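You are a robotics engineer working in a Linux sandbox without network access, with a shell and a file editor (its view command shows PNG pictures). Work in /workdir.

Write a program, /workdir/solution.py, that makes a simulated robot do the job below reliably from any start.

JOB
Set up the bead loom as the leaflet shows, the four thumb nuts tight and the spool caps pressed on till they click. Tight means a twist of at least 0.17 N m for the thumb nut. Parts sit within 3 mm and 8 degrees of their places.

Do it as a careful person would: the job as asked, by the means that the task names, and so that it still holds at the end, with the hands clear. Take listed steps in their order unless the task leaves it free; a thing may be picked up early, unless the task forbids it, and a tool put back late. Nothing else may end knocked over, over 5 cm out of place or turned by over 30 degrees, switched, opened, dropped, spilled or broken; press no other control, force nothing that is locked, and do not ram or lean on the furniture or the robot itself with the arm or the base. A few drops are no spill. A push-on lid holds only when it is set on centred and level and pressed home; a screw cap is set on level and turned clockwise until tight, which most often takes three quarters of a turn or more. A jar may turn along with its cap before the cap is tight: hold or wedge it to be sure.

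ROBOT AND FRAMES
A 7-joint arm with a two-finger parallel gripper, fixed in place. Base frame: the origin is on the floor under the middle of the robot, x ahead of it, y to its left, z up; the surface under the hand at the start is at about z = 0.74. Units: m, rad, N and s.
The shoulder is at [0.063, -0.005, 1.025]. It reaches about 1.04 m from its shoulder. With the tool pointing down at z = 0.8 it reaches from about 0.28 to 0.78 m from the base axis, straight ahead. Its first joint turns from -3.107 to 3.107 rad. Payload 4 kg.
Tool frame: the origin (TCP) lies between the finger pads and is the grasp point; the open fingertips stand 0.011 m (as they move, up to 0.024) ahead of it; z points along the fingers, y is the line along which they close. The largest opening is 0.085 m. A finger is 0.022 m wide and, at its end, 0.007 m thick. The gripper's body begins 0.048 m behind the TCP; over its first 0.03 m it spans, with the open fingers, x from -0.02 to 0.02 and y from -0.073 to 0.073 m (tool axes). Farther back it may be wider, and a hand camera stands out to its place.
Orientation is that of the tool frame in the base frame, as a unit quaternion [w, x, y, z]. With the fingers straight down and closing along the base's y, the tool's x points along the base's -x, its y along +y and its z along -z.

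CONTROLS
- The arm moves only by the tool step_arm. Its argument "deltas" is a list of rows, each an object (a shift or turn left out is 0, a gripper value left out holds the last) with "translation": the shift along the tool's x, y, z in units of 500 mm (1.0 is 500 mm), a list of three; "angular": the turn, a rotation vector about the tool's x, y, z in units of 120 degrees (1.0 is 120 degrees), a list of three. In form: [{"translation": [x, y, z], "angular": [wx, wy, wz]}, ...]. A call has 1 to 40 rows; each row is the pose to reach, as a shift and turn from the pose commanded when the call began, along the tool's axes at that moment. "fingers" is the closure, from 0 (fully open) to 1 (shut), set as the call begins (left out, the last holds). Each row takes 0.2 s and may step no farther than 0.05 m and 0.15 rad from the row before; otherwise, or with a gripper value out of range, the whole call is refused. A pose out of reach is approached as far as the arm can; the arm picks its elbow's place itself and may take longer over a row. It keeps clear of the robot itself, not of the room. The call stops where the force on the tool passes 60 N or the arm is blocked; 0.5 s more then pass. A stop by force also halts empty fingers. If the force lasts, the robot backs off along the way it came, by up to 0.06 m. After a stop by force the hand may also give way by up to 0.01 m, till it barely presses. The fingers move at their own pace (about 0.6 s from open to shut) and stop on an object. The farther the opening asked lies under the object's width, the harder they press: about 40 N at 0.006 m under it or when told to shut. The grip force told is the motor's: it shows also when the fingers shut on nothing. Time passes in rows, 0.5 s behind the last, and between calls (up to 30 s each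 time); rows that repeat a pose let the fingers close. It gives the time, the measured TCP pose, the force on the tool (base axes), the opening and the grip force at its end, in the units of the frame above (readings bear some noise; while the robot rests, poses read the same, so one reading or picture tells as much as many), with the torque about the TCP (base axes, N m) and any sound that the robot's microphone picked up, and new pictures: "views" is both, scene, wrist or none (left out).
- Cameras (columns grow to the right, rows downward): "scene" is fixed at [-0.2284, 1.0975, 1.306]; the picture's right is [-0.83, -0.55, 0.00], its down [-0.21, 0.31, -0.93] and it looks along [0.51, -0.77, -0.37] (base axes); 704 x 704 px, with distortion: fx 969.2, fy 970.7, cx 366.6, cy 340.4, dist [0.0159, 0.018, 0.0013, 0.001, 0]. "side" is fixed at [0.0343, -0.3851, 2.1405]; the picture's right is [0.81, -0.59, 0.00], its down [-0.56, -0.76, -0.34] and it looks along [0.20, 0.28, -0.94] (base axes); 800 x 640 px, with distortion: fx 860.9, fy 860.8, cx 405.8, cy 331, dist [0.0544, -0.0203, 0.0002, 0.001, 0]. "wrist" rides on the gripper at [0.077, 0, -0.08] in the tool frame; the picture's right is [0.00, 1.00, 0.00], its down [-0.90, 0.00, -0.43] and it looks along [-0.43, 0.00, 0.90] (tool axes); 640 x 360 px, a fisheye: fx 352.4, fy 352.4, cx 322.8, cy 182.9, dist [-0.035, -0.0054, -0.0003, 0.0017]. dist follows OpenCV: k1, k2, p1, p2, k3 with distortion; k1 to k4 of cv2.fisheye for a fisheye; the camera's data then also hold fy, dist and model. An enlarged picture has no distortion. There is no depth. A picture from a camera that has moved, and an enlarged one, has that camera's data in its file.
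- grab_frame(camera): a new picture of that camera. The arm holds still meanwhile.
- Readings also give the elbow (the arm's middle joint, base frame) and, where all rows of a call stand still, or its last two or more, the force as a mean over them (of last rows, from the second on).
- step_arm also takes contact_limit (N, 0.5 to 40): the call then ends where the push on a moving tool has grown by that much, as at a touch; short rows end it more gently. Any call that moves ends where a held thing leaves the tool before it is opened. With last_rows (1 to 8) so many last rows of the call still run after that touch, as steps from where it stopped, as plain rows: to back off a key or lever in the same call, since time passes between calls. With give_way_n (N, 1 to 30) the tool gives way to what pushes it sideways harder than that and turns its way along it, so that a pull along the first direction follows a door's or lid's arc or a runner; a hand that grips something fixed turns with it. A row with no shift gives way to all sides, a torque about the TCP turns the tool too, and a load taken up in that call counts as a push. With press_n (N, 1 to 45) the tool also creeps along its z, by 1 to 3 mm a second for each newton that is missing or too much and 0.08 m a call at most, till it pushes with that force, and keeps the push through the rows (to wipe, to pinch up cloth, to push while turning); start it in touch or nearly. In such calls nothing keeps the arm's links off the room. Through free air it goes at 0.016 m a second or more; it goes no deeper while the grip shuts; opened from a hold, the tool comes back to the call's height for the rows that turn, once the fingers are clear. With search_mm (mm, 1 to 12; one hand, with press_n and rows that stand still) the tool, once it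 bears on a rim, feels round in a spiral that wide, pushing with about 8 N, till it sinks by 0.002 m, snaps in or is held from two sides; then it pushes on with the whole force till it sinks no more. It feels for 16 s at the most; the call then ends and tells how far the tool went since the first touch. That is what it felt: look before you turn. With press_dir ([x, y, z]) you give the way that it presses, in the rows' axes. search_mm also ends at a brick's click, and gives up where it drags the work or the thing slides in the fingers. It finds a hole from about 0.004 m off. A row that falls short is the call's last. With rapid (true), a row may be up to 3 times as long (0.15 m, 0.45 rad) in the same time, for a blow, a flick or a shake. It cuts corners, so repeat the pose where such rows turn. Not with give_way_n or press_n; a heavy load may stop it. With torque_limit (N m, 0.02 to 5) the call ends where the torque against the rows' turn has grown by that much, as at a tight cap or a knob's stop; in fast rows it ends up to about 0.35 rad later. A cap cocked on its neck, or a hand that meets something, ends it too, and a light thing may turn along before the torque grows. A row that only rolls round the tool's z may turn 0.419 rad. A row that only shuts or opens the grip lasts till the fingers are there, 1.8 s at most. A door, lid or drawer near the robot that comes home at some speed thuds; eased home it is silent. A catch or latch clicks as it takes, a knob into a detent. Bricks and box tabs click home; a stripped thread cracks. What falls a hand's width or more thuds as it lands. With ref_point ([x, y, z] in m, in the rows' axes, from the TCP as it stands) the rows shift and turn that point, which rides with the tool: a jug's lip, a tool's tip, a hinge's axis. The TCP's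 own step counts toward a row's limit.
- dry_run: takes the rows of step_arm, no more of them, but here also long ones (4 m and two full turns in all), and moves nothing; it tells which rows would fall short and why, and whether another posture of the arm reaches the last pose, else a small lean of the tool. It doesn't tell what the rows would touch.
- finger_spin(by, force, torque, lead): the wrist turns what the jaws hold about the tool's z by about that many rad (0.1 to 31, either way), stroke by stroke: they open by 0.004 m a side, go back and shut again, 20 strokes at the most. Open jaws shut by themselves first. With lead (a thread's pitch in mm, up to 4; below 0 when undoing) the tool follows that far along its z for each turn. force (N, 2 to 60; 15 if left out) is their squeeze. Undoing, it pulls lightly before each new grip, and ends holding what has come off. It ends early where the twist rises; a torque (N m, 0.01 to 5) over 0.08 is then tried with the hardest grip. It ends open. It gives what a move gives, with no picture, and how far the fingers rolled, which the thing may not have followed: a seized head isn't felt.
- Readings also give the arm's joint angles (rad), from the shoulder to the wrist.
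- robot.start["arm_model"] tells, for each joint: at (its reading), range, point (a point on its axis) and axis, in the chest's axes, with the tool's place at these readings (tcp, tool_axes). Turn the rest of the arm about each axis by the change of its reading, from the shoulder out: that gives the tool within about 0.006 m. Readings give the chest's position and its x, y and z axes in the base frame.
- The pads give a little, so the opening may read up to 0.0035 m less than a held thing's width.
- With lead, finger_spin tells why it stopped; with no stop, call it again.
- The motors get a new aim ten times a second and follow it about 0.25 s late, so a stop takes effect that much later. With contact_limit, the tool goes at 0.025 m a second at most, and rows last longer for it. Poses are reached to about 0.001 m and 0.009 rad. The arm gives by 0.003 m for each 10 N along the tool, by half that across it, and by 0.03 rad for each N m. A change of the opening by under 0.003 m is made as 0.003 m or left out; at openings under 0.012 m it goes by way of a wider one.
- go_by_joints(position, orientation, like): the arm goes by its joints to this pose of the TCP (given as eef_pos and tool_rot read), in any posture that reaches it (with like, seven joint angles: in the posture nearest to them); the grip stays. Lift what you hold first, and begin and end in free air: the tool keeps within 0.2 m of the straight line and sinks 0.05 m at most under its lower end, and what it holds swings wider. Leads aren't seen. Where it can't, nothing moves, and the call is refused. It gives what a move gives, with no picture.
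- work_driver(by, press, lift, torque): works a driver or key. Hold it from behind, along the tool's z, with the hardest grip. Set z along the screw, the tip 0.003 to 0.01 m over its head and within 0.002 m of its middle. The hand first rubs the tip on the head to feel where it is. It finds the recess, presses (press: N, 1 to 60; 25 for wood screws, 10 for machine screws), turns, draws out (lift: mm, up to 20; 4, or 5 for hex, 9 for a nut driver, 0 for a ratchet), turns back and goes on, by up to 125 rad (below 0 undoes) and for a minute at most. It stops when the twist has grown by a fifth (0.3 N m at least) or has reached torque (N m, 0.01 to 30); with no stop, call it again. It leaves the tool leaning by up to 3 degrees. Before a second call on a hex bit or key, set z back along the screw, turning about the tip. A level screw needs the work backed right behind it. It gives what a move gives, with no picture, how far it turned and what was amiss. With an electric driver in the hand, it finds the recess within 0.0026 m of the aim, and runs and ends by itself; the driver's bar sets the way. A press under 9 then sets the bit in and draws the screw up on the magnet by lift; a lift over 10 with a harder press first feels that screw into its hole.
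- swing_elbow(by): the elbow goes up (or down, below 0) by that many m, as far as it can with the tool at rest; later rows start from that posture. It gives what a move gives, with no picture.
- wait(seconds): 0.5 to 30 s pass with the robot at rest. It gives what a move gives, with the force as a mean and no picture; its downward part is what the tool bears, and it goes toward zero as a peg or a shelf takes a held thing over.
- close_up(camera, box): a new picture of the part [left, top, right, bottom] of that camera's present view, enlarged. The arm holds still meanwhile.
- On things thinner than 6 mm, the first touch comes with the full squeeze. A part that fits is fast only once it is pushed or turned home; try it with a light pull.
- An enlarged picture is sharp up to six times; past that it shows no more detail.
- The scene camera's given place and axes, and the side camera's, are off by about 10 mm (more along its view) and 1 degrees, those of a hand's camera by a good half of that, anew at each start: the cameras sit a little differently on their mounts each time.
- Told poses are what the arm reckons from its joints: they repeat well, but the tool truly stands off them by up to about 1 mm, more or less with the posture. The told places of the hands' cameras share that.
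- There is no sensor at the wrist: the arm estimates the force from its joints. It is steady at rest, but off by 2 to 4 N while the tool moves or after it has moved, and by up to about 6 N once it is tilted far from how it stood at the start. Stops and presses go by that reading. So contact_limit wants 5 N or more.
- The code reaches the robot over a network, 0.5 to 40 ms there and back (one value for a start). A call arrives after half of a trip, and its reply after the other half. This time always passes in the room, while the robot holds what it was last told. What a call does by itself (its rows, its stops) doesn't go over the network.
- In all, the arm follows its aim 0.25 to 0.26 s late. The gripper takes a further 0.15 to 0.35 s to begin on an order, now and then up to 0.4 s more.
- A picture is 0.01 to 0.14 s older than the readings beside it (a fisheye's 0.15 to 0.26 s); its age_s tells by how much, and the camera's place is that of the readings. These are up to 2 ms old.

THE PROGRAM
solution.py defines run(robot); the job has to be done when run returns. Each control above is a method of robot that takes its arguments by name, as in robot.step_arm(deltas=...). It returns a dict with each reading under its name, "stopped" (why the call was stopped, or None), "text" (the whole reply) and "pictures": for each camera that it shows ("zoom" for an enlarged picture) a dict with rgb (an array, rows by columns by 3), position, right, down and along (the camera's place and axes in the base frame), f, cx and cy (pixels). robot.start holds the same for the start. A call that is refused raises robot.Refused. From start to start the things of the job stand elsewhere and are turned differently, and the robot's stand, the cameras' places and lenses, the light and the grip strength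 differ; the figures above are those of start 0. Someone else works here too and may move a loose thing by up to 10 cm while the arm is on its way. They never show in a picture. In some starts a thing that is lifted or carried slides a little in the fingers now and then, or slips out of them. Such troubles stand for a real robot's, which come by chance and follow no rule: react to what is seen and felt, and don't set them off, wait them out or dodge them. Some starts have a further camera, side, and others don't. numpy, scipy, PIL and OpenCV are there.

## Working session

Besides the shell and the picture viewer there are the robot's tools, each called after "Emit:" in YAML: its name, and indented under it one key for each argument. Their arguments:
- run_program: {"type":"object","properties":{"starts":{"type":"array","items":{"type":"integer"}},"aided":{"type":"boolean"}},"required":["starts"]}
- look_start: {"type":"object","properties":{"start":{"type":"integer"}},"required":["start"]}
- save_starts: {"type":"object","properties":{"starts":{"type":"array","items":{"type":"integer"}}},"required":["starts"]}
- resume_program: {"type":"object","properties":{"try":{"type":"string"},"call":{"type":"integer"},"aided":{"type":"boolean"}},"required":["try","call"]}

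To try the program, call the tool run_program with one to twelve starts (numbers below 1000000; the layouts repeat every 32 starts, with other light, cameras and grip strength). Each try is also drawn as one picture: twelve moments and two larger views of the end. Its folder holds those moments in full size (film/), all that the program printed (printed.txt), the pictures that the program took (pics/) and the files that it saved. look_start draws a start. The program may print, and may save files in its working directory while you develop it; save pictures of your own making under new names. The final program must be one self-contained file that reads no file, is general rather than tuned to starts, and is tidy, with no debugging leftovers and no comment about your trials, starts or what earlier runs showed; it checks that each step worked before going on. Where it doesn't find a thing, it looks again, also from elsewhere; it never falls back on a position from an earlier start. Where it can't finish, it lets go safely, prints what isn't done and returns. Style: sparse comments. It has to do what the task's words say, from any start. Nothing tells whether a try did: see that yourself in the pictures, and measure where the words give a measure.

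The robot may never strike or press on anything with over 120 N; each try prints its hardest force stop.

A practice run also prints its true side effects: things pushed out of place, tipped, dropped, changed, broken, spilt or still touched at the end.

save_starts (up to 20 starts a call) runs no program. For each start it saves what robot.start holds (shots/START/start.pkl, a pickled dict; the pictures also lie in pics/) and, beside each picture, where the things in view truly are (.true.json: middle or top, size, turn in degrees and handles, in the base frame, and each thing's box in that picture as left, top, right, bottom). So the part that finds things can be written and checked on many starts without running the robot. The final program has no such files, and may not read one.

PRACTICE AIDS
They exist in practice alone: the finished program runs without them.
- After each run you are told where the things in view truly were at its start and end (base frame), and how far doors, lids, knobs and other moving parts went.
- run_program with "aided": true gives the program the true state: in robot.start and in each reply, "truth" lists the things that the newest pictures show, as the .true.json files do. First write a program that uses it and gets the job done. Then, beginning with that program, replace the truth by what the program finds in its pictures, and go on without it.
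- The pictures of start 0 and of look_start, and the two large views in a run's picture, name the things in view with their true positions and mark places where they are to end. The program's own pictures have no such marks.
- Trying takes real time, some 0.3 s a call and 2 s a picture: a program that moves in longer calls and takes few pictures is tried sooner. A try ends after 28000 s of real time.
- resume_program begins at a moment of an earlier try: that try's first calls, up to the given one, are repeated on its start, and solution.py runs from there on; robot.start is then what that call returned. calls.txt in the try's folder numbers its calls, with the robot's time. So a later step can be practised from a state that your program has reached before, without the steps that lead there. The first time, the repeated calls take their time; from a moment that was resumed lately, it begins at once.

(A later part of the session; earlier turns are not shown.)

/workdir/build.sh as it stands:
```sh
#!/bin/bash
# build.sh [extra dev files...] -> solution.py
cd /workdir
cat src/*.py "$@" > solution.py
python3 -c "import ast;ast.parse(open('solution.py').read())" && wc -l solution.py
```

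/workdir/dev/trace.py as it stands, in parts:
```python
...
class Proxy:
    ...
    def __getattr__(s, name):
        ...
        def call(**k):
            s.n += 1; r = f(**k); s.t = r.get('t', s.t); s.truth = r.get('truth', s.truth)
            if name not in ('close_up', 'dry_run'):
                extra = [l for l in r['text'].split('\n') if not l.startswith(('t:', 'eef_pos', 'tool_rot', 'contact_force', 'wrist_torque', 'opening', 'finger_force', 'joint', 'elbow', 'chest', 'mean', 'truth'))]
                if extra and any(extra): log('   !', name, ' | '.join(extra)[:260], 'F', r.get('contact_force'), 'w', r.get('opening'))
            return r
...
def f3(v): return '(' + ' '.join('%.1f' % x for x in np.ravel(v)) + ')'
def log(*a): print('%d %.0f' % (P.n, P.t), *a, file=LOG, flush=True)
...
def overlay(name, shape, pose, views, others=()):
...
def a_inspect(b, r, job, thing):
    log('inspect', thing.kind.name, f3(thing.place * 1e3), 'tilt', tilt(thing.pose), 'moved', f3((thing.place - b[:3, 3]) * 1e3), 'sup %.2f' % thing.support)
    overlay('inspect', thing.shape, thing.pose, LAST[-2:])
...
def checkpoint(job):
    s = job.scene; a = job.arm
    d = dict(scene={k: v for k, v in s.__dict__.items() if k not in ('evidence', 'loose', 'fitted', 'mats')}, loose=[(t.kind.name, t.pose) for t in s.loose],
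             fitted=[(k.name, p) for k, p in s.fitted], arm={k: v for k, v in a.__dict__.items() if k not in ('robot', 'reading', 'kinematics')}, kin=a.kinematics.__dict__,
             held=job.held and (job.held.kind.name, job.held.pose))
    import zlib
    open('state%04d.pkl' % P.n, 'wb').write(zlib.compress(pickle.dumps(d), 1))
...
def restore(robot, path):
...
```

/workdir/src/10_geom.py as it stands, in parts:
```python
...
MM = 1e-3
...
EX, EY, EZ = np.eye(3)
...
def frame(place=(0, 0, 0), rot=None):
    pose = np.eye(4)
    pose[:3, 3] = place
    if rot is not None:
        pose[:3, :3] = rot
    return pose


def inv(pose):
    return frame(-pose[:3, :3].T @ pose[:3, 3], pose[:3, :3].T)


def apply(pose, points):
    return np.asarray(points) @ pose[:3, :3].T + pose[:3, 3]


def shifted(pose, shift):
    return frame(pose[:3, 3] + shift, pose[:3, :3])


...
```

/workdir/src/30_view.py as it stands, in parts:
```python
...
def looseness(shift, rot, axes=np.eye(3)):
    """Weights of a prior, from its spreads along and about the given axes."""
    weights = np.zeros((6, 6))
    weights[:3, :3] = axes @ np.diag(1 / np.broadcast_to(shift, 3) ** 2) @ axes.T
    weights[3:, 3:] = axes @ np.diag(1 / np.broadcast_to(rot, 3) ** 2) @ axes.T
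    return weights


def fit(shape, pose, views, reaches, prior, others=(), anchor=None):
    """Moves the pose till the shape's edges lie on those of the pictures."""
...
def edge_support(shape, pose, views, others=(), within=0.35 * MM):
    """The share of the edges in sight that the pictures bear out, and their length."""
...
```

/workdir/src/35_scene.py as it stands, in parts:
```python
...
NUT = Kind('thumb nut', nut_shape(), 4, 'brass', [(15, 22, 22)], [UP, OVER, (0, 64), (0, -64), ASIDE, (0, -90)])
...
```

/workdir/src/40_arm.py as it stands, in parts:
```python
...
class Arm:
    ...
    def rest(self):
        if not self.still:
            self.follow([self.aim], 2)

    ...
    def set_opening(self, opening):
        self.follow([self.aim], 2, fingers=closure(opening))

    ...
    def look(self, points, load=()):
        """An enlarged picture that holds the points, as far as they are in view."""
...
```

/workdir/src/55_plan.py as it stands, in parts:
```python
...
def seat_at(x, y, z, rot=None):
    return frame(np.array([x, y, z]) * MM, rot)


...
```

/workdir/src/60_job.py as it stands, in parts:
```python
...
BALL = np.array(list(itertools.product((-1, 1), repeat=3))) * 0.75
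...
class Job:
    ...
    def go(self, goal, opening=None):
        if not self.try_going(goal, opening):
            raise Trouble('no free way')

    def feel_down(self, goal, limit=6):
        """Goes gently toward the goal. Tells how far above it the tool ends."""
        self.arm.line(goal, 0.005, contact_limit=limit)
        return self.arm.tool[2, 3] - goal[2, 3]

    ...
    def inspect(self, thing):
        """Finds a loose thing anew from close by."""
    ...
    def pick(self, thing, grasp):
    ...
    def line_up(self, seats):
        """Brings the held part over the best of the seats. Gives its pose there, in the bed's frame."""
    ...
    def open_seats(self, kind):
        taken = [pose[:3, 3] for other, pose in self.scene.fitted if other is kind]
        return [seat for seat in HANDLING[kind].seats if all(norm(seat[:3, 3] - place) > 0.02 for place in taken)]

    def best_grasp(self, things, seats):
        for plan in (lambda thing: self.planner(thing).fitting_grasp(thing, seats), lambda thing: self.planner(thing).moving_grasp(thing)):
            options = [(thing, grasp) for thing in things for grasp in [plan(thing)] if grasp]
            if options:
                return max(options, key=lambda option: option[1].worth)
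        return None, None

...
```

View /tmp/s.png

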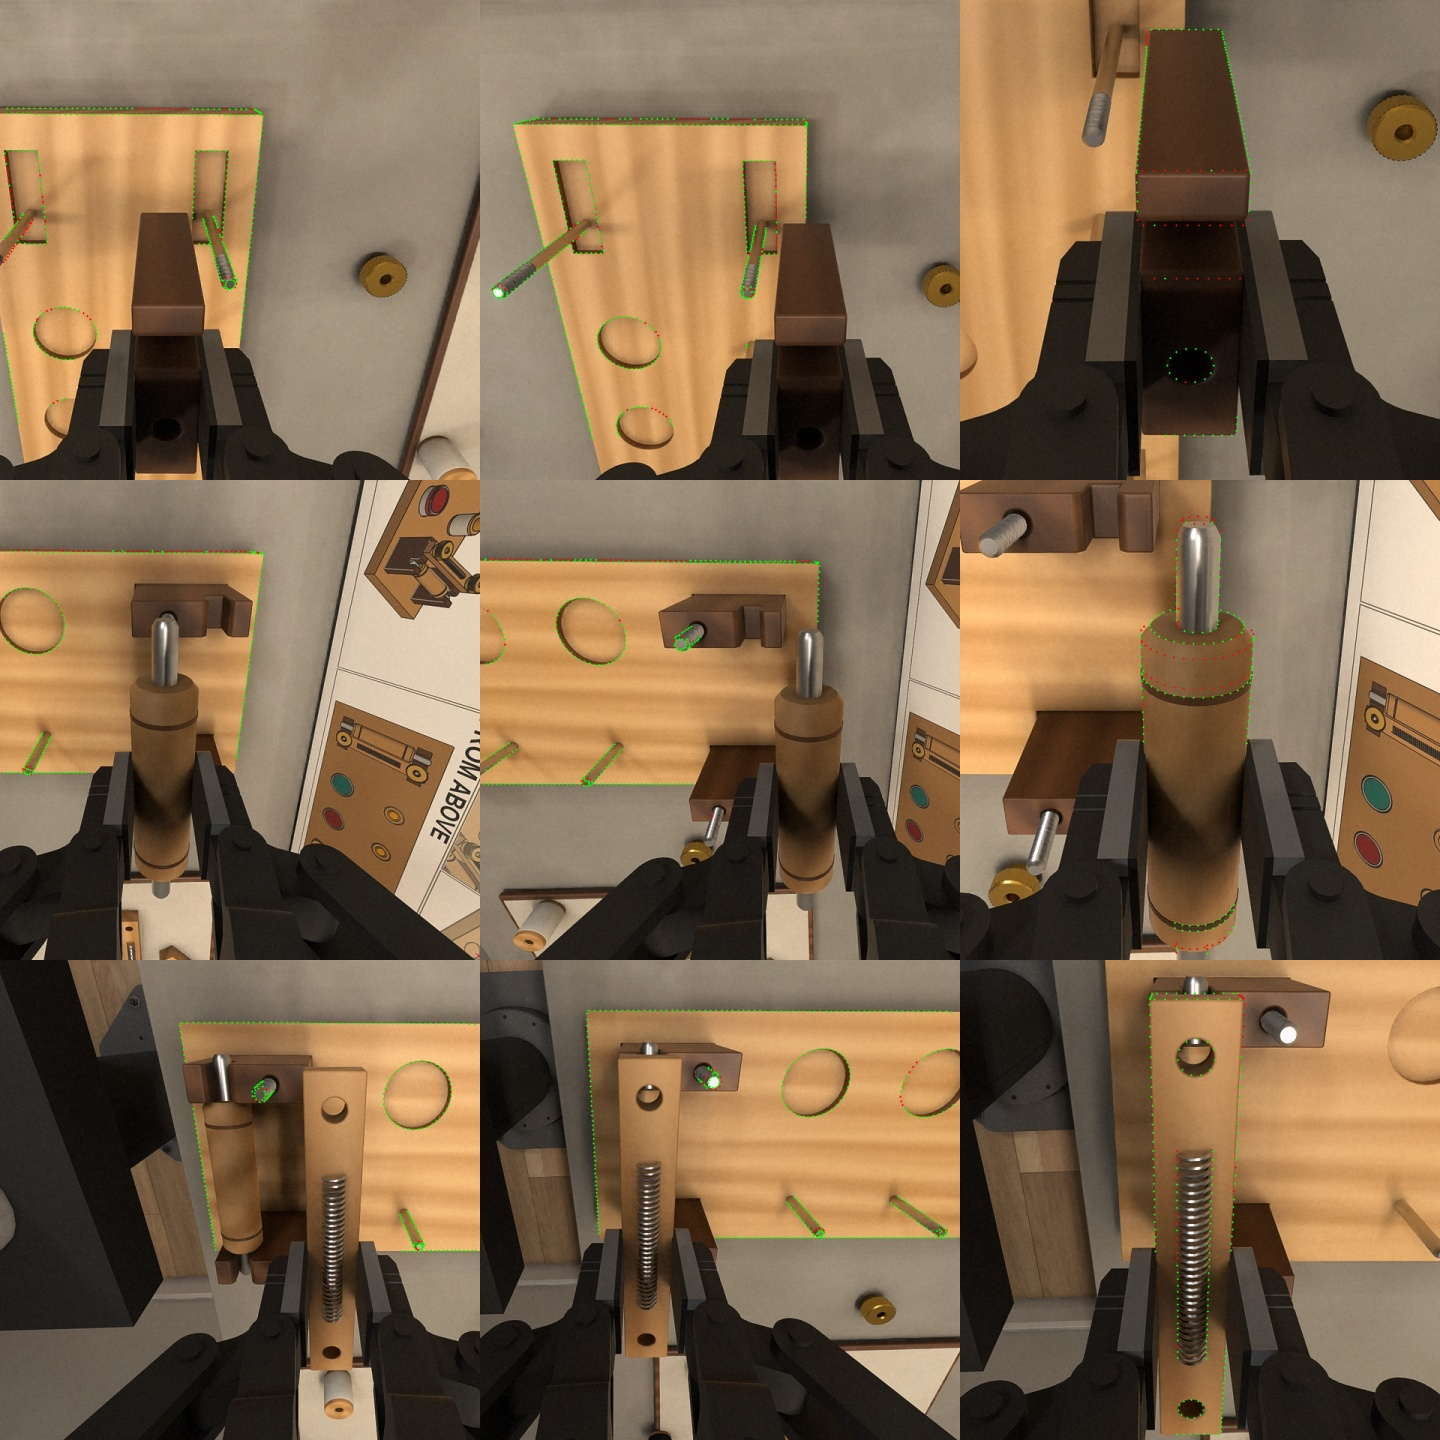

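```bash
cd /workdir && cat > /tmp/x.py <<'E'
def nut_height(job, rod):
    arm = job.arm; p = job.scene.bed @ seat_at(*rod, 0)
    v = arm.look(apply(p, EZ * .105) + .025 * BALL); best = None
    for z in np.arange(97, 112, 1.5):
        q = fit(NUT.shape, p @ frame(EZ * z * MM), [v], [1, .7, .5, .35], looseness([.3 * MM, .3 * MM, 2 * MM], .01)); s = edge_support(NUT.shape, q, [v])[0]
        if best is None or s > best[0]: best = s, q
    overlay('nut', NUT.shape, best[1], [v]); return 'nut at ' + f3((inv(p) @ best[1])[:3, 3] * 1e3) + ' sup %.2f' % best[0]
def experiment(robot):
    job = restore(robot, '/workdir/runs/012_start28/state0277.pkl'); arm = job.arm
    seats = job.open_seats(NUT); thing, g = job.best_grasp([t for t in job.scene.loose if t.kind is NUT], seats)
    job.inspect(thing); g = job.best_grasp([thing], seats)[1]; job.pick(thing, g)
    arm.set_opening(0); log('shut', arm.opening, arm.reading['finger_force'])
    target = job.line_up(seats); rod = target[:2, 3] / MM
    zz = lambda: '%.1f' % ((inv(job.scene.bed) @ arm.tool @ held)[2, 3] * 1e3)
    held = job.held.pose; log('above', zz(), f3(held[:3, 3] * 1e3))
    job.feel_down(shifted(arm.aim, -0.010 * EZ)); arm.rest(); log('touch', zz(), arm.force); checkpoint(job)
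    for k in range(5):
        r = arm.call('finger_spin', by=6.28, lead=1.0, torque=0.22); log('spin', zz(), r['text'].replace('\n', ' | ')[-520:]); log(nut_height(job, rod))
E
./build.sh dev/trace.py /tmp/x.py
```

```text
1904 solution.py
```

Emit:
resume_program:
  try: "012_start28"
  call: 277

```text
start 28: the program ran to its end; ended at 560 s after 37 calls; force stops 0; side effects: none; picture: runs/013_start28/film.png
truly, at the start (base frame, m): loom bed middle [0.433, 0.035, 0.791], turned 178.0 degrees; loom cheek middle [0.374, 0.445, 0.779], turned -7.0 degrees; loom cheek middle [0.595, 0.185, 0.77], turned 36.0 degrees; loom cheek middle [0.52, 0.398, 0.779], turned 131.0 degrees; loom cheek middle [0.635, 0.277, 0.77], turned -172.0 degrees; warp roller middle [0.447, 0.353, 0.76], turned -179.0 degrees; spring bridge middle [0.583, -0.338, 0.757], turned 37.0 degrees; black thread spool middle [0.305, -0.321, 0.765], turned 169.0 degrees; teal seed bead tin middle [0.289, 0.291, 0.757], turned -30.0 degrees; warp roller middle [0.393, 0.352, 0.76], turned -179.0 degrees; spring bridge middle [0.511, -0.285, 0.757], turned -180.0 degrees; white thread spool middle [0.348, -0.197, 0.765], turned -179.0 degrees; red seed bead tin middle [0.374, 0.242, 0.757], turned -95.0 degrees; thumb nut middle [0.499, -0.13, 0.748], turned 75.0 degrees; thumb nut middle [0.472, -0.245, 0.757], turned -162.0 degrees; thumb nut middle [0.454, -0.312, 0.757], turned 90.0 degrees
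truly, at the end (base frame, m): loom bed middle [0.433, 0.037, 0.791], turned 177.0 degrees; loom cheek middle [0.561, 0.081, 0.789], turned -2.0 degrees; loom cheek middle [0.556, -0.019, 0.789], turned -3.0 degrees; loom cheek middle [0.307, -0.007, 0.789], turned 177.0 degrees; loom cheek middle [0.311, 0.093, 0.789], turned 177.0 degrees; warp roller middle [0.297, 0.045, 0.807], turned 177.0 degrees; spring bridge middle [0.549, 0.031, 0.827], turned 177.0 degrees; black thread spool middle [0.305, -0.321, 0.765], turned 169.0 degrees; teal seed bead tin middle [0.288, 0.291, 0.757], turned -30.0 degrees; warp roller middle [0.57, 0.03, 0.807], turned 177.0 degrees; spring bridge middle [0.319, 0.042, 0.827], turned -3.0 degrees; white thread spool middle [0.348, -0.197, 0.765], turned -179.0 degrees; red seed bead tin middle [0.373, 0.242, 0.757], turned -95.0 degrees; thumb nut middle [0.499, -0.13, 0.748], turned 75.0 degrees; thumb nut middle [0.472, -0.245, 0.757], turned -162.0 degrees; thumb nut middle [0.321, 0.092, 0.84], turned -158.0 degrees
```

```bash
cd /workdir && d=$(ls -d runs/* | tail -1); echo $d; cut -c1-620 $d/log.txt | sed 's/chest position.*\]\] |//' | grep -v '! finger'
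```

```text
runs/013_start28
4 376 inspect thumb nut (454.9 -312.4 756.0) tilt 0 moved (-1.4 0.1 -0.3) sup 0.85
10 385 pick True lean 0 fit w 24.8/25.8 F 18.5 q3 0.15
11 386 shut 0.0248 23.2
15 391 bed (-0.5 0.7 0.9)(-0.0 0.0 0.1) sup 0.85
16 391 held (-0.5 -0.1 0.1)(-0.1 0.4 0.0) sup 0.86
20 395 above 114.3 (1.8 -0.1 21.2)
21 397    ! step_arm stopped in row 3: the force on the tool changed by as much as was asked; the commanded pose now lies on the row's line, as far along as the tool got F [0.2, 0.9, 2.5] w 0.0248
22 398 touch 103.9 [0.3 0.9 2.5]
23 422 spin 103.1 t: 422.3 | eef_pos: [0.3222, 0.0906, 0.8644] | tool_rot: [-0.004, -0.629, 0.777, -0.005] | contact_force: [-0.2, 1.8, 1.9] | mean force: [-0.02, 1.76, 1.94] | wrist_torque: [-0.31, 0.04, -0.09] | opening: 0.038 | finger_force: 0.0 | joint angles: [1.258, 0.417, 1.199, 2.327, -0.572, 0.74, -1.426] | elbow: [0.1229, 0.1639, 1.407] |  fingers rolled: 6.283 | strokes: 3
25 423 nut at (-0.1 0.0 104.5) sup 0.45
26 457 spin 102.8 t: 456.8 | eef_pos: [0.3219, 0.0901, 0.8641] | tool_rot: [-0.005, -0.633, 0.774, -0.006] | contact_force: [-0.2, 0.1, -0.6] | mean force: [-0.15, 0.04, -0.66] | wrist_torque: [-0.01, 0.1, -0.1] | opening: 0.0376 | finger_force: 0.0 | joint angles: [1.264, 0.426, 1.21, 2.327, -0.579, 0.747, -1.407] | elbow: [0.123, 0.168, 1.4059] |  fingers rolled: 6.283 | strokes: 4
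28 458 nut at (-0.1 -0.0 103.2) sup 0.41
29 491 spin 101.6 t: 491.0 | eef_pos: [0.3218, 0.0908, 0.8629] | tool_rot: [-0.004, -0.635, 0.772, -0.007] | contact_force: [0.9, 0.3, 0.9] | mean force: [0.78, 0.15, 0.66] | wrist_torque: [-0.08, 0.21, -0.06] | opening: 0.0376 | finger_force: 0.1 | joint angles: [1.267, 0.428, 1.208, 2.328, -0.583, 0.742, -1.403] | elbow: [0.1229, 0.169, 1.4051] |  fingers rolled: 6.283 | strokes: 4
31 492 nut at (-0.2 0.0 103.3) sup 0.51
32 525 spin 100.3 t: 525.2 | eef_pos: [0.3217, 0.0916, 0.8616] | tool_rot: [-0.005, -0.639, 0.769, -0.011] | contact_force: [-0.1, 1.1, -1.4] | mean force: [-0.27, 1.02, -1.5] | wrist_torque: [-0.19, 0.07, -0.1] | opening: 0.0376 | finger_force: 0.0 | joint angles: [1.265, 0.422, 1.19, 2.334, -0.574, 0.724, -1.414] | elbow: [0.1221, 0.1671, 1.406] |  fingers rolled: 6.283 | strokes: 4
34 526 nut at (-0.2 0.0 102.9) sup 0.53
35 559 spin 99.9 t: 559.1 | eef_pos: [0.3224, 0.0923, 0.8612] | tool_rot: [-0.007, -0.638, 0.77, -0.01] | contact_force: [0.2, 0.8, 1.1] | mean force: [-0.33, 0.36, 1.07] | wrist_torque: [-0.21, 0.02, -0.07] | opening: 0.0376 | finger_force: 0.1 | joint angles: [1.26, 0.428, 1.183, 2.327, -0.572, 0.73, -1.422] | elbow: [0.1241, 0.1691, 1.4051] |  fingers rolled: 6.283 | strokes: 4
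37 560 nut at (-0.2 0.0 102.8) sup 0.48
37 560 cpu 4
```

```bash
cd /workdir/runs/013_start28
tail -17 calls.txt | tr '\n' ';'; ls *.pkl; python3 - <<'E'
import cv2,numpy as np
R=lambda f: cv2.imread(f)
cv2.imwrite('/tmp/s.png',np.hstack([R('o0016_held.jpg'),R('o0025_nut.jpg'),R('o0037_nut.jpg')]))
E
```

```text
298 396.9 s step_arm;299 398.0 s step_arm;300 422.3 s finger_spin;301 423.4 s step_arm;302 423.4 s close_up;303 456.8 s finger_spin;304 457.9 s step_arm;305 457.9 s close_up;306 491.0 s finger_spin;307 492.1 s step_arm;308 492.1 s close_up;309 525.2 s finger_spin;310 526.3 s step_arm;311 526.3 s close_up;312 559.1 s finger_spin;313 560.2 s step_arm;314 560.2 s close_up;state0022.pkl
```

```bash
cd /workdir; wc -l src/*.py dev/*.py; cat build.sh; ls
```

```text
    93 src/10_geom.py
   151 src/20_shape.py
   149 src/25_models.py
   193 src/30_view.py
   358 src/35_scene.py
   238 src/40_arm.py
    57 src/50_space.py
   284 src/55_plan.py
   271 src/60_job.py
    31 dev/base0.py
    69 dev/base1.py
    10 dev/dbg.py
    17 dev/hand.py
    55 dev/lib.py
    19 dev/m1.py
    30 dev/m2.py
    21 dev/m3.py
    21 dev/m4.py
    93 dev/pm.py
    27 dev/t_plan.py
    25 dev/t_scene.py
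    10 dev/tile.py
    92 dev/trace.py
    24 dev/x_near.py
    27 dev/x_survey.py
  2365 total
#!/bin/bash
# build.sh [extra dev files...] -> solution.py
cd /workdir
cat src/*.py "$@" > solution.py
python3 -c "import ast;ast.parse(open('solution.py').read())" && wc -l solution.py
build.sh
dev
pics
runs
shots
solution.py
src
start0
```

```bash
cd /workdir; cat src/10_geom.py src/20_shape.py src/25_models.py
```

```text
"""Sets up the bead loom: finds the parts with the hand camera, stands them up where needed and fits them."""
import copy
import itertools

import cv2
import numpy as np
from scipy import ndimage
from scipy.spatial.transform import Rotation

MM = 1e-3
DEG = np.pi / 180
EX, EY, EZ = np.eye(3)


# ---------------------------------------------------------------- geometry

def turn(vector):
    return cv2.Rodrigues(np.asarray(vector, float))[0]


def turn_of(rot):
    return Rotation.from_matrix(rot).as_rotvec()


def frame(place=(0, 0, 0), rot=None):
    pose = np.eye(4)
    pose[:3, 3] = place
    if rot is not None:
        pose[:3, :3] = rot
    return pose


def inv(pose):
    return frame(-pose[:3, :3].T @ pose[:3, 3], pose[:3, :3].T)


def apply(pose, points):
    return np.asarray(points) @ pose[:3, :3].T + pose[:3, 3]


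def shifted(pose, shift):
    return frame(pose[:3, 3] + shift, pose[:3, :3])


def nudged(pose, twist):
    return frame(pose[:3, 3] + twist[:3], turn(twist[3:]) @ pose[:3, :3])


def twist_between(start, end):
    return np.r_[end[:3, 3] - start[:3, 3], turn_of(end[:3, :3] @ start[:3, :3].T)]


def dot(a, b):
    return np.einsum('...i,...i->...', a, b)


def norm(v):
    return np.sqrt(dot(v, v))


def unit(v):
    return v / np.maximum(norm(v), 1e-12)[..., None]


def angle(a, b):
    return np.arccos(np.clip(unit(np.asarray(a, float)) @ unit(np.asarray(b, float)), -1, 1))


def wrap(a):
    return (a + np.pi) % (2 * np.pi) - np.pi


def swing(a, b):
    """The shortest turn that takes direction a to direction b."""
    axis = np.cross(a, b)
    if norm(axis) < 1e-9:
        axis = np.cross(a, EX if abs(a[0]) < 0.9 else EY)
    return turn(unit(axis) * angle(a, b))


def spread(low, high, step):
    """Middles of equal pieces of about that length."""
    count = max(1, int(round(abs(high - low) / step)))
    return low + (high - low) * (np.arange(count) + 0.5) / count


def span(low, high, step):
    return np.linspace(low, high, max(2, int(np.ceil(abs(high - low) / step)) + 1))


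def thinned(rows, count):
    """That many of the rows, evenly spread."""
    return rows[np.argsort(np.arange(len(rows)) * 0.618034 % 1)[:count]]


# ---------------------------------------------------------------- models of the things

# Modes of each colour: lightness, red over green and green over blue (logs, against the table), then their spreads.
TINTS = {
    'plain': [(-0.1, 0.0, 0.0, 0.36, 0.03, 0.035), (0.2, 0.02, 0.03, 0.2, 0.03, 0.04), (-0.4, 0.04, 0.05, 0.25, 0.035, 0.04)],
    'wood': [(0.05, 0.185, 0.26, 0.2, 0.04, 0.06), (-0.5, 0.21, 0.28, 0.28, 0.05, 0.07), (0.3, 0.11, 0.25, 0.12, 0.05, 0.06)],
    'walnut': [(-0.4, 0.22, 0.11, 0.22, 0.07, 0.06), (-0.9, 0.2, 0.12, 0.24, 0.07, 0.07)],
    'brass': [(-0.38, 0.19, 0.57, 0.28, 0.05, 0.14), (0.3, 0.08, 0.45, 0.22, 0.09, 0.2), (0.9, 0.0, 0.0, 0.1, 0.1, 0.1)],
    'yellow': [(-0.2, 0.23, 0.92, 0.32, 0.06, 0.26)],
    'teal': [(-0.15, -0.6, -0.06, 0.35, 0.3, 0.06), (0.9, 0.0, 0.0, 0.1, 0.1, 0.1)],
    'red': [(-0.2, 0.52, -0.06, 0.35, 0.25, 0.06), (-0.6, 1.05, 0.0, 0.4, 0.25, 0.12), (0.9, 0.0, 0.0, 0.1, 0.1, 0.1)],
    'cloth': [(-0.3, -0.48, -0.42, 0.4, 0.14, 0.12)],
    'black': [(-1.55, 0.03, -0.04, 0.28, 0.07, 0.11)],
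    'pale': [(0.05, -0.02, -0.03, 0.42, 0.06, 0.07), (0.9, 0.0, 0.0, 0.1, 0.1, 0.1)],
    'any': []}
COLOURS = list(TINTS)


class Shape:
    """A rigid thing, given in mm: edge samples to fit, surface samples with a colour, and solids that hide."""

    def __init__(self, step, inner_weight=0.35):
        self.step, self.inner_weight = step, inner_weight
        self.edge_rows, self.face_rows, self.boxes, self.drums = [], [], [], []

    def add_edge(self, points, tangent, side_a, side_b, radius, weight):
        columns = [np.broadcast_to(c, points.shape) for c in (points * MM, tangent, side_a, side_b)]
        self.edge_rows.append(np.hstack(columns + [np.tile([radius * MM, weight], (len(points), 1))]))

    def add_face(self, points, normal, area, colour):
        extra = np.tile([area * MM ** 2, COLOURS.index(colour)], (len(points), 1))
        self.face_rows.append(np.hstack([points * MM, np.broadcast_to(normal, points.shape), extra]))

    def line(self, a, b, side_a, side_b, rounding=0.0, weight=1.0):
        a, b = np.array(a, float), np.array(b, float)
        share = spread(0, 1, self.step / norm(b - a))[:, None]
        points = a + (b - a) * share - rounding * (np.array(side_a) + side_b)
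        self.add_edge(points, unit(b - a), side_a, side_b, rounding, weight)

    def spokes(self, radius, step):
        theta = spread(0, 2 * np.pi, min(step / radius, 0.55))
        return np.stack([np.cos(theta), np.sin(theta), 0 * theta], 1)

    def ring(self, radius, z, side_a=(0, 1), side_b=(0, 1), at=(0, 0), weight=1.0):
        out = self.spokes(radius, self.step)
        sides = [out * r + EZ * h for r, h in (side_a, side_b)]
        self.add_edge(out * radius + [*at, z], np.cross(EZ, out), *sides, 0, weight)

    def lathe(self, profile, colours, at=(0, 0), weights=None):
        """A turned body from its profile of (radius, z), listed from the bottom up."""
        profile = np.array(profile, float)
        normals = unit(np.diff(profile, axis=0))[:, ::-1] * [1, -1]
        for k in range(1, len(profile) - 1):
            if weights is None or weights[k - 1]:
                self.ring(*profile[k], normals[k - 1], normals[k], at, 1.0 if weights is None else weights[k - 1])
        for (r0, z0), (r1, z1), normal, colour in zip(profile, profile[1:], normals, colours):
            if r0 == r1 and z1 > z0:
                axis = np.array([[*at, z] for z in spread(z0, z1, self.step)])
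                for side in (-1, 1):
                    self.add_edge(axis, EZ, 0 * EZ, 0 * EZ, side * r0, 1.0)
                self.drums.append(np.array([*at, r0, z0, z1]) * MM)
            length = np.hypot(r1 - r0, z1 - z0)
            shares = spread(0, 1, 1.5 * self.step / length)
            for share in shares:
                r, z = r0 + (r1 - r0) * share, z0 + (z1 - z0) * share
                out = self.spokes(r, 1.5 * self.step)
                area = 2 * np.pi * r * length / len(shares) / len(out)
                self.add_face(out * r + [*at, z], out * normal[0] + EZ * normal[1], area, colour)

    def block(self, low, high, colour, without=()):
        low, high = np.array(low, float), np.array(high, float)
        self.boxes.append(np.array([low, high]) * MM)
        for axis, side in itertools.product(range(3), (-1, 1)):
            if (axis, side) not in without:
                ticks = [spread(a, b, 1.5 * self.step) for a, b in zip(low, high)]
                ticks[axis] = [high[axis] if side > 0 else low[axis]]
                points = np.array(list(itertools.product(*ticks)))
                area = np.prod(np.delete(high - low, axis)) / len(points)
                self.add_face(points, np.eye(3)[axis] * side, area, colour)

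    def prism(self, outline, half, rounding):
        """The edges of an anticlockwise outline in (x, z) that is drawn out along y."""
        corners = np.array([[x, 0, z] for x, z in outline], float)
        normals = unit(np.cross(EY, np.roll(corners, -1, 0) - corners))
        for k, a in enumerate(corners):
            b = corners[(k + 1) % len(corners)]
            for side in (-EY, EY):
                self.line(a + side * half, b + side * half, normals[k], side, rounding)
            convex = np.cross(normals[k], normals[k - 1])[1] > 0
            self.line(a - EY * half, a + EY * half, normals[k - 1], normals[k], rounding * convex, 1.0 if convex else 0.3)

    def done(self):
        self.edge = np.vstack(self.edge_rows)
        self.face = np.vstack(self.face_rows)
        self.hulls = [np.array(list(itertools.product(*box.T))) for box in self.boxes]
        self.hulls += [np.vstack([self.spokes(1, 0.4) * r + [x, y, z] for z in heights]) for x, y, r, *heights in self.drums]
        every = np.vstack(self.hulls + [self.face[:, :3]])
        self.low, self.high, self.radius = every.min(0), every.max(0), norm(every).max()
        rims = self.edge[self.edge[:, 6:9].any(1)]
        self.rims = thinned(rims[:, :3] + rims[:, 12:13] * (rims[:, 6:9] + rims[:, 9:12]), 160)
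        self.patches = thinned(self.face, 400).copy()
        self.patches[:, 6] *= len(self.face) / len(self.patches)
        return self

    def holds(self, points, grow=0.0):
        inside = np.zeros(points.shape[:-1], bool)
        for low, high in self.boxes:
            inside |= ((points > low - grow) & (points < high + grow)).all(-1)
        for x, y, r, z0, z1 in self.drums:
            inside |= (norm(points[..., :2] - [x, y]) < r + grow) & (points[..., 2] > z0 - grow) & (points[..., 2] < z1 + grow)
        return inside

    def hides(self, eye, points, grow):
        """Which points lie behind the solids, as seen from the eye (all in the shape's frame)."""
        rays = np.ascontiguousarray((points - eye).T)
        rays[np.abs(rays) < 1e-9] = 1e-9
        hidden = np.zeros(len(points), bool)
        if self.boxes:
            low, high = np.array(self.boxes).swapaxes(0, 1) - eye
            a, b = (low - grow)[..., None] / rays, (high + grow)[..., None] / rays
            near, far = np.minimum(a, b).max(1), np.maximum(a, b).min(1)
            hidden |= ((near < far) & (near < 1) & (far > 0)).any(0)
        if self.drums:
            x, y, r, z0, z1 = np.array(self.drums).T[..., None]
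            x, y, flat = eye[0] - x, eye[1] - y, rays[0] ** 2 + rays[1] ** 2
            middle = -(rays[0] * x + rays[1] * y) / flat
            half = np.sqrt(np.maximum(middle ** 2 - (x ** 2 + y ** 2 - (r + grow) ** 2) / flat, 0))
            a, b, inset = (z0 - eye[2]) / rays[2], (z1 - eye[2]) / rays[2], -grow / np.abs(rays[2])
            near = np.maximum(middle - half, np.minimum(a, b) + inset)
            far = np.minimum(middle + half, np.maximum(a, b) - inset)
            hidden |= ((near < far) & (near < 1) & (far > 0)).any(0)
        return hidden

    def outline(self, eye):
        """The edge samples that show from the eye: points, tangents, weights and their numbers."""
        point, tangent, side_a, side_b = (self.edge[:, k:k + 3] for k in (0, 3, 6, 9))
        radius, weight = self.edge[:, 12], self.edge[:, 13]
        sight = unit(eye - point)
        shows_a, shows_b = dot(side_a, sight) > 0, dot(side_b, sight) > 0
        tube = ~side_a.any(1)
        across, outward = unit(np.cross(tangent, sight)), unit(side_a + side_b)
        across *= np.where(tube, 1, np.sign(dot(across, outward)))[:, None]
        inner = shows_a & shows_b
        point = point + radius[:, None] * np.where(inner[:, None], outward, across)
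        weight = np.where(inner & (radius > 0), self.inner_weight, 1) * weight
        keep = np.flatnonzero(tube | shows_a | shows_b)
        keep = keep[~self.hides(eye, point[keep], -0.45 * MM)]
        return point[keep], tangent[keep], weight[keep], keep


# The bed's frame: on the table under its middle, x along it, the wells at -y.
BED_TOP, SLOT_FLOOR, WELL_FLOOR, ROD_TOP, PIN_TOP = 23.0, 19.0, 19.0, 102.0, 64.5
RODS = [(x, y) for x in (-115, 115) for y in (-50, 50)]
PINS = [(-36, 42), (36, 42)]
WELLS = [(-36, -36), (36, -36)]
MAT_LENGTH, MAT_WIDTHS, MAT_TOP = 300.0, (200.0, 210.0), 9.0
LEAFLET_WIDTH, LEAFLET_LENGTH, LEAFLET_LEAN = 422.0, 320.0, 35 * DEG


def mirrored(half):
    return half + [(r, -z) for r, z in half[::-1]]


def bed_board(step, inner_weight):
    shape = Shape(step, inner_weight)
    shape.prism([(-170, 0), (170, 0), (170, BED_TOP), (-170, BED_TOP)], 75, 0.5)
    shape.block((-170, -75, 0), (170, 75, BED_TOP), 'wood')
    return shape


def bed_shape():
    shape = bed_board(3.0, 0.35)
    for x, y in RODS:
        slot = [(np.sign(x) * u, np.sign(y) * v, BED_TOP)
                for u, v in ((98.3, 41.3), (151.6, 41.3), (151.6, 58.6), (98.3, 58.6))]
        for k in range(4):
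            shape.line(slot[k], slot[(k + 1) % 4], EZ, EZ)
    for places, top in ((RODS, ROD_TOP), (PINS, PIN_TOP)):
        for at in places:
            shape.lathe([(2.92, BED_TOP), (2.92, top - 1.2), (2.0, top), (0, top)], ['any'] * 3, at, [0.5, 1])
    for at in WELLS:
        shape.ring(19.9, BED_TOP, at=at)
    return shape.done()


def mat_shape(width):
    shape = Shape(5.0)
    x, y = MAT_LENGTH / 2, width / 2
    shape.prism([(-x, 0), (x, 0), (x, MAT_TOP - 1), (-x, MAT_TOP - 1)], y, 1.0)
    felt = [(u * (x - 4.8), v * (y - 4.8), MAT_TOP - 0.5) for u, v in ((-1, -1), (1, -1), (1, 1), (-1, 1))]
    for k in range(4):
        shape.line(felt[k], felt[(k + 1) % 4], EZ, EZ)
    shape.block((-x, -y, 0), (x, y, MAT_TOP - 1), 'any')
    return shape.done()


def leaflet_shape():
    """The front board, standing on the y axis, before it is leant back."""
    shape = Shape(8.0)
    y = LEAFLET_WIDTH / 2
    shape.line((0, -y, 0), (0, y, 0), -EX, -EX)
    for side in (-y, y):
        shape.line((0, side, 0), (0, side, 0.7 * LEAFLET_LENGTH), -EX, -EX)
    shape.block((0, -y, 0), (3, y, LEAFLET_LENGTH), 'any')
    shape.done().hulls = [np.array(list(itertools.product([0], span(-y - 4, y + 4, 30), span(-4, LEAFLET_LENGTH, 30)))) * MM]
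    return shape


def cheek_shape():
    shape = Shape(1.6)
    shape.prism([(-26, -30), (26, -30), (26, 30), (16.6, 30), (16.6, 14), (7.4, 14), (7.4, 30), (-26, 30)], 8, 0.6)
    shape.block((-26, -8, -30), (7.4, 8, 30), 'walnut', [(0, 1)])
    shape.block((16.6, -8, -30), (26, 8, 30), 'walnut', [(0, -1)])
    shape.block((7.4, -8, -30), (16.6, 8, 14), 'walnut', [(0, -1), (0, 1)])
    shape.boxes.append(np.array([(-26, -8, -30), (26, 8, 14)]) * MM)
    shape.ring(3.65, 30, at=(-10, 0), weight=2.0)
    shape.ring(3.65, -30, (0, -1), (0, -1), at=(-10, 0))
    return shape.done()


def bridge_shape():
    shape = Shape(2.0)
    shape.prism([(-61, -6), (61, -6), (61, 6), (-61, 6)], 9, 0.3)
    shape.block((-61, -9, -6), (61, 9, 6), 'wood')
    top = shape.face_rows[-1]
    top[(np.abs(top[:, 0]) < 32 * MM) & (np.abs(top[:, 1]) < 4 * MM), 7] = COLOURS.index('any')
    shape.block((-31, -2.5, 6), (31, 2.5, 8.5), 'any')
    for side in (-3.8, 3.8):
        shape.add_edge(spread(-31, 31, 2.0)[:, None] * EX + 6.2 * EZ, EX, 0 * EZ, 0 * EZ, side, 0.7)
    for x in (-50, 50):
        shape.ring(3.65, 6, at=(x, 0), weight=2.0)
        shape.ring(3.65, -6, (0, -1), (0, -1), at=(x, 0))
    return shape.done()


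def roller_shape():
    shape = Shape(1.8)
    half = [(0, -60), (3, -60), (4, -59), (4, -40), (9, -40), (11, -38), (11, -31.9), (11, -30.1)]
    colours = ['pale', 'pale', 'pale', 'wood', 'wood', 'wood', 'any']
    weights = [0.5, 0, 0.5, 1, 0.2, 1, 1]
    shape.lathe(mirrored(half), colours + ['wood'] + colours[::-1], weights=weights + weights[::-1])
    return shape.done()


def nut_shape():
    shape = Shape(1.2)
    shape.lathe([(0, -7), (3.3, -7), (4.3, -8), (9, -8), (9, -2), (11.5, -2), (12.9, -1), (12.9, 7), (11.5, 8),
                 (4.3, 8), (3.3, 7), (0, 7)], ['any', 'any'] + ['brass'] * 7 + ['any', 'any'],
                weights=[1, 0.5, 1, 0.3, 0.3, 1, 1, 0.5, 0.5, 1])
    return shape.done()


def spool_shape(thread):
    shape = Shape(1.4)
    half = [(0, -15), (3.5, -15), (4.55, -16), (12.5, -16), (13, -15), (13, -13), (13.35, -12.9)]
    colours = ['any', 'wood', 'wood', 'wood', 'wood', 'any']
    weights = [1, 0.5, 1, 0.2, 0, 1]
    shape.lathe(mirrored(half), colours + [thread] + colours[::-1], weights=weights + weights[::-1])
    return shape.done()


def cap_shape():
    shape = Shape(1.0)
    shape.lathe([(0, -6), (3, -6), (4.2, -7), (8, -7), (8, 4.3), (6, 7), (0, 7)], ['any'] + ['yellow'] * 5,
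                weights=[1.5, 0.7, 1, 0.4, 1])
    return shape.done()


def tin_shape(beads):
    shape = Shape(1.6)
    shape.lathe([(0, -11), (18, -11), (19.1, -9.8), (19.1, 3.9), (19.1, 8.7), (19.1, 9.8), (18.05, 11), (16, 11),
                 (0, 11)], ['pale', 'pale', 'pale', beads, 'pale', 'pale', 'pale', beads],
                weights=[0.3, 0.5, 1, 1, 0.3, 1, 1.5])
    return shape.done()


def finger_tip(opening):
    """How far (m) the fingertips stand ahead of the TCP: the fingers swing on links as they close."""
    return np.sqrt(0.0575 ** 2 - (0.037 - (0.085 - opening) / 2) ** 2) - 0.033


def hand_shape(opening):
    shape = Shape(2.0)
    gap, tip = opening / 2 / MM, finger_tip(opening) / MM
    knuckle = 64 + 0.24 * gap
    for side in (-1, 1):
        for x, y0, y1, z0, z1 in ((11, gap, gap + 7, tip - 38, tip), (8, gap + 7, gap + 14, tip - 45, tip - 6),
                                  (14, gap, gap + 19, tip - 52, tip - 37), (14, gap + 14, gap + 33, tip - 62, tip - 42),
                                  (19, 6, gap + 16, -84, tip - 42), (11, gap + 14, knuckle, -94, tip - 60)):
            low, high = sorted((side * y0, side * y1))
            shape.boxes.append(np.array([(-x, low, z0), (x, high, z1)]) * MM)
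        inner, outer = side * gap, side * (gap + 7)
        shape.line((11, inner, tip), (11, outer, tip), EX, EZ)
        shape.line((11, inner, tip - 12), (11, inner, tip), EX, -side * EY)
        shape.line((11, outer, tip - 6), (11, outer, tip), EX, side * EY)
    shape.boxes += [np.array(box) * MM for box in (((-20, -42, -102), (20, 42, -48)),)]
    shape.add_face(np.zeros((1, 3)), EZ, 0, 'any')
    return shape.done()
```

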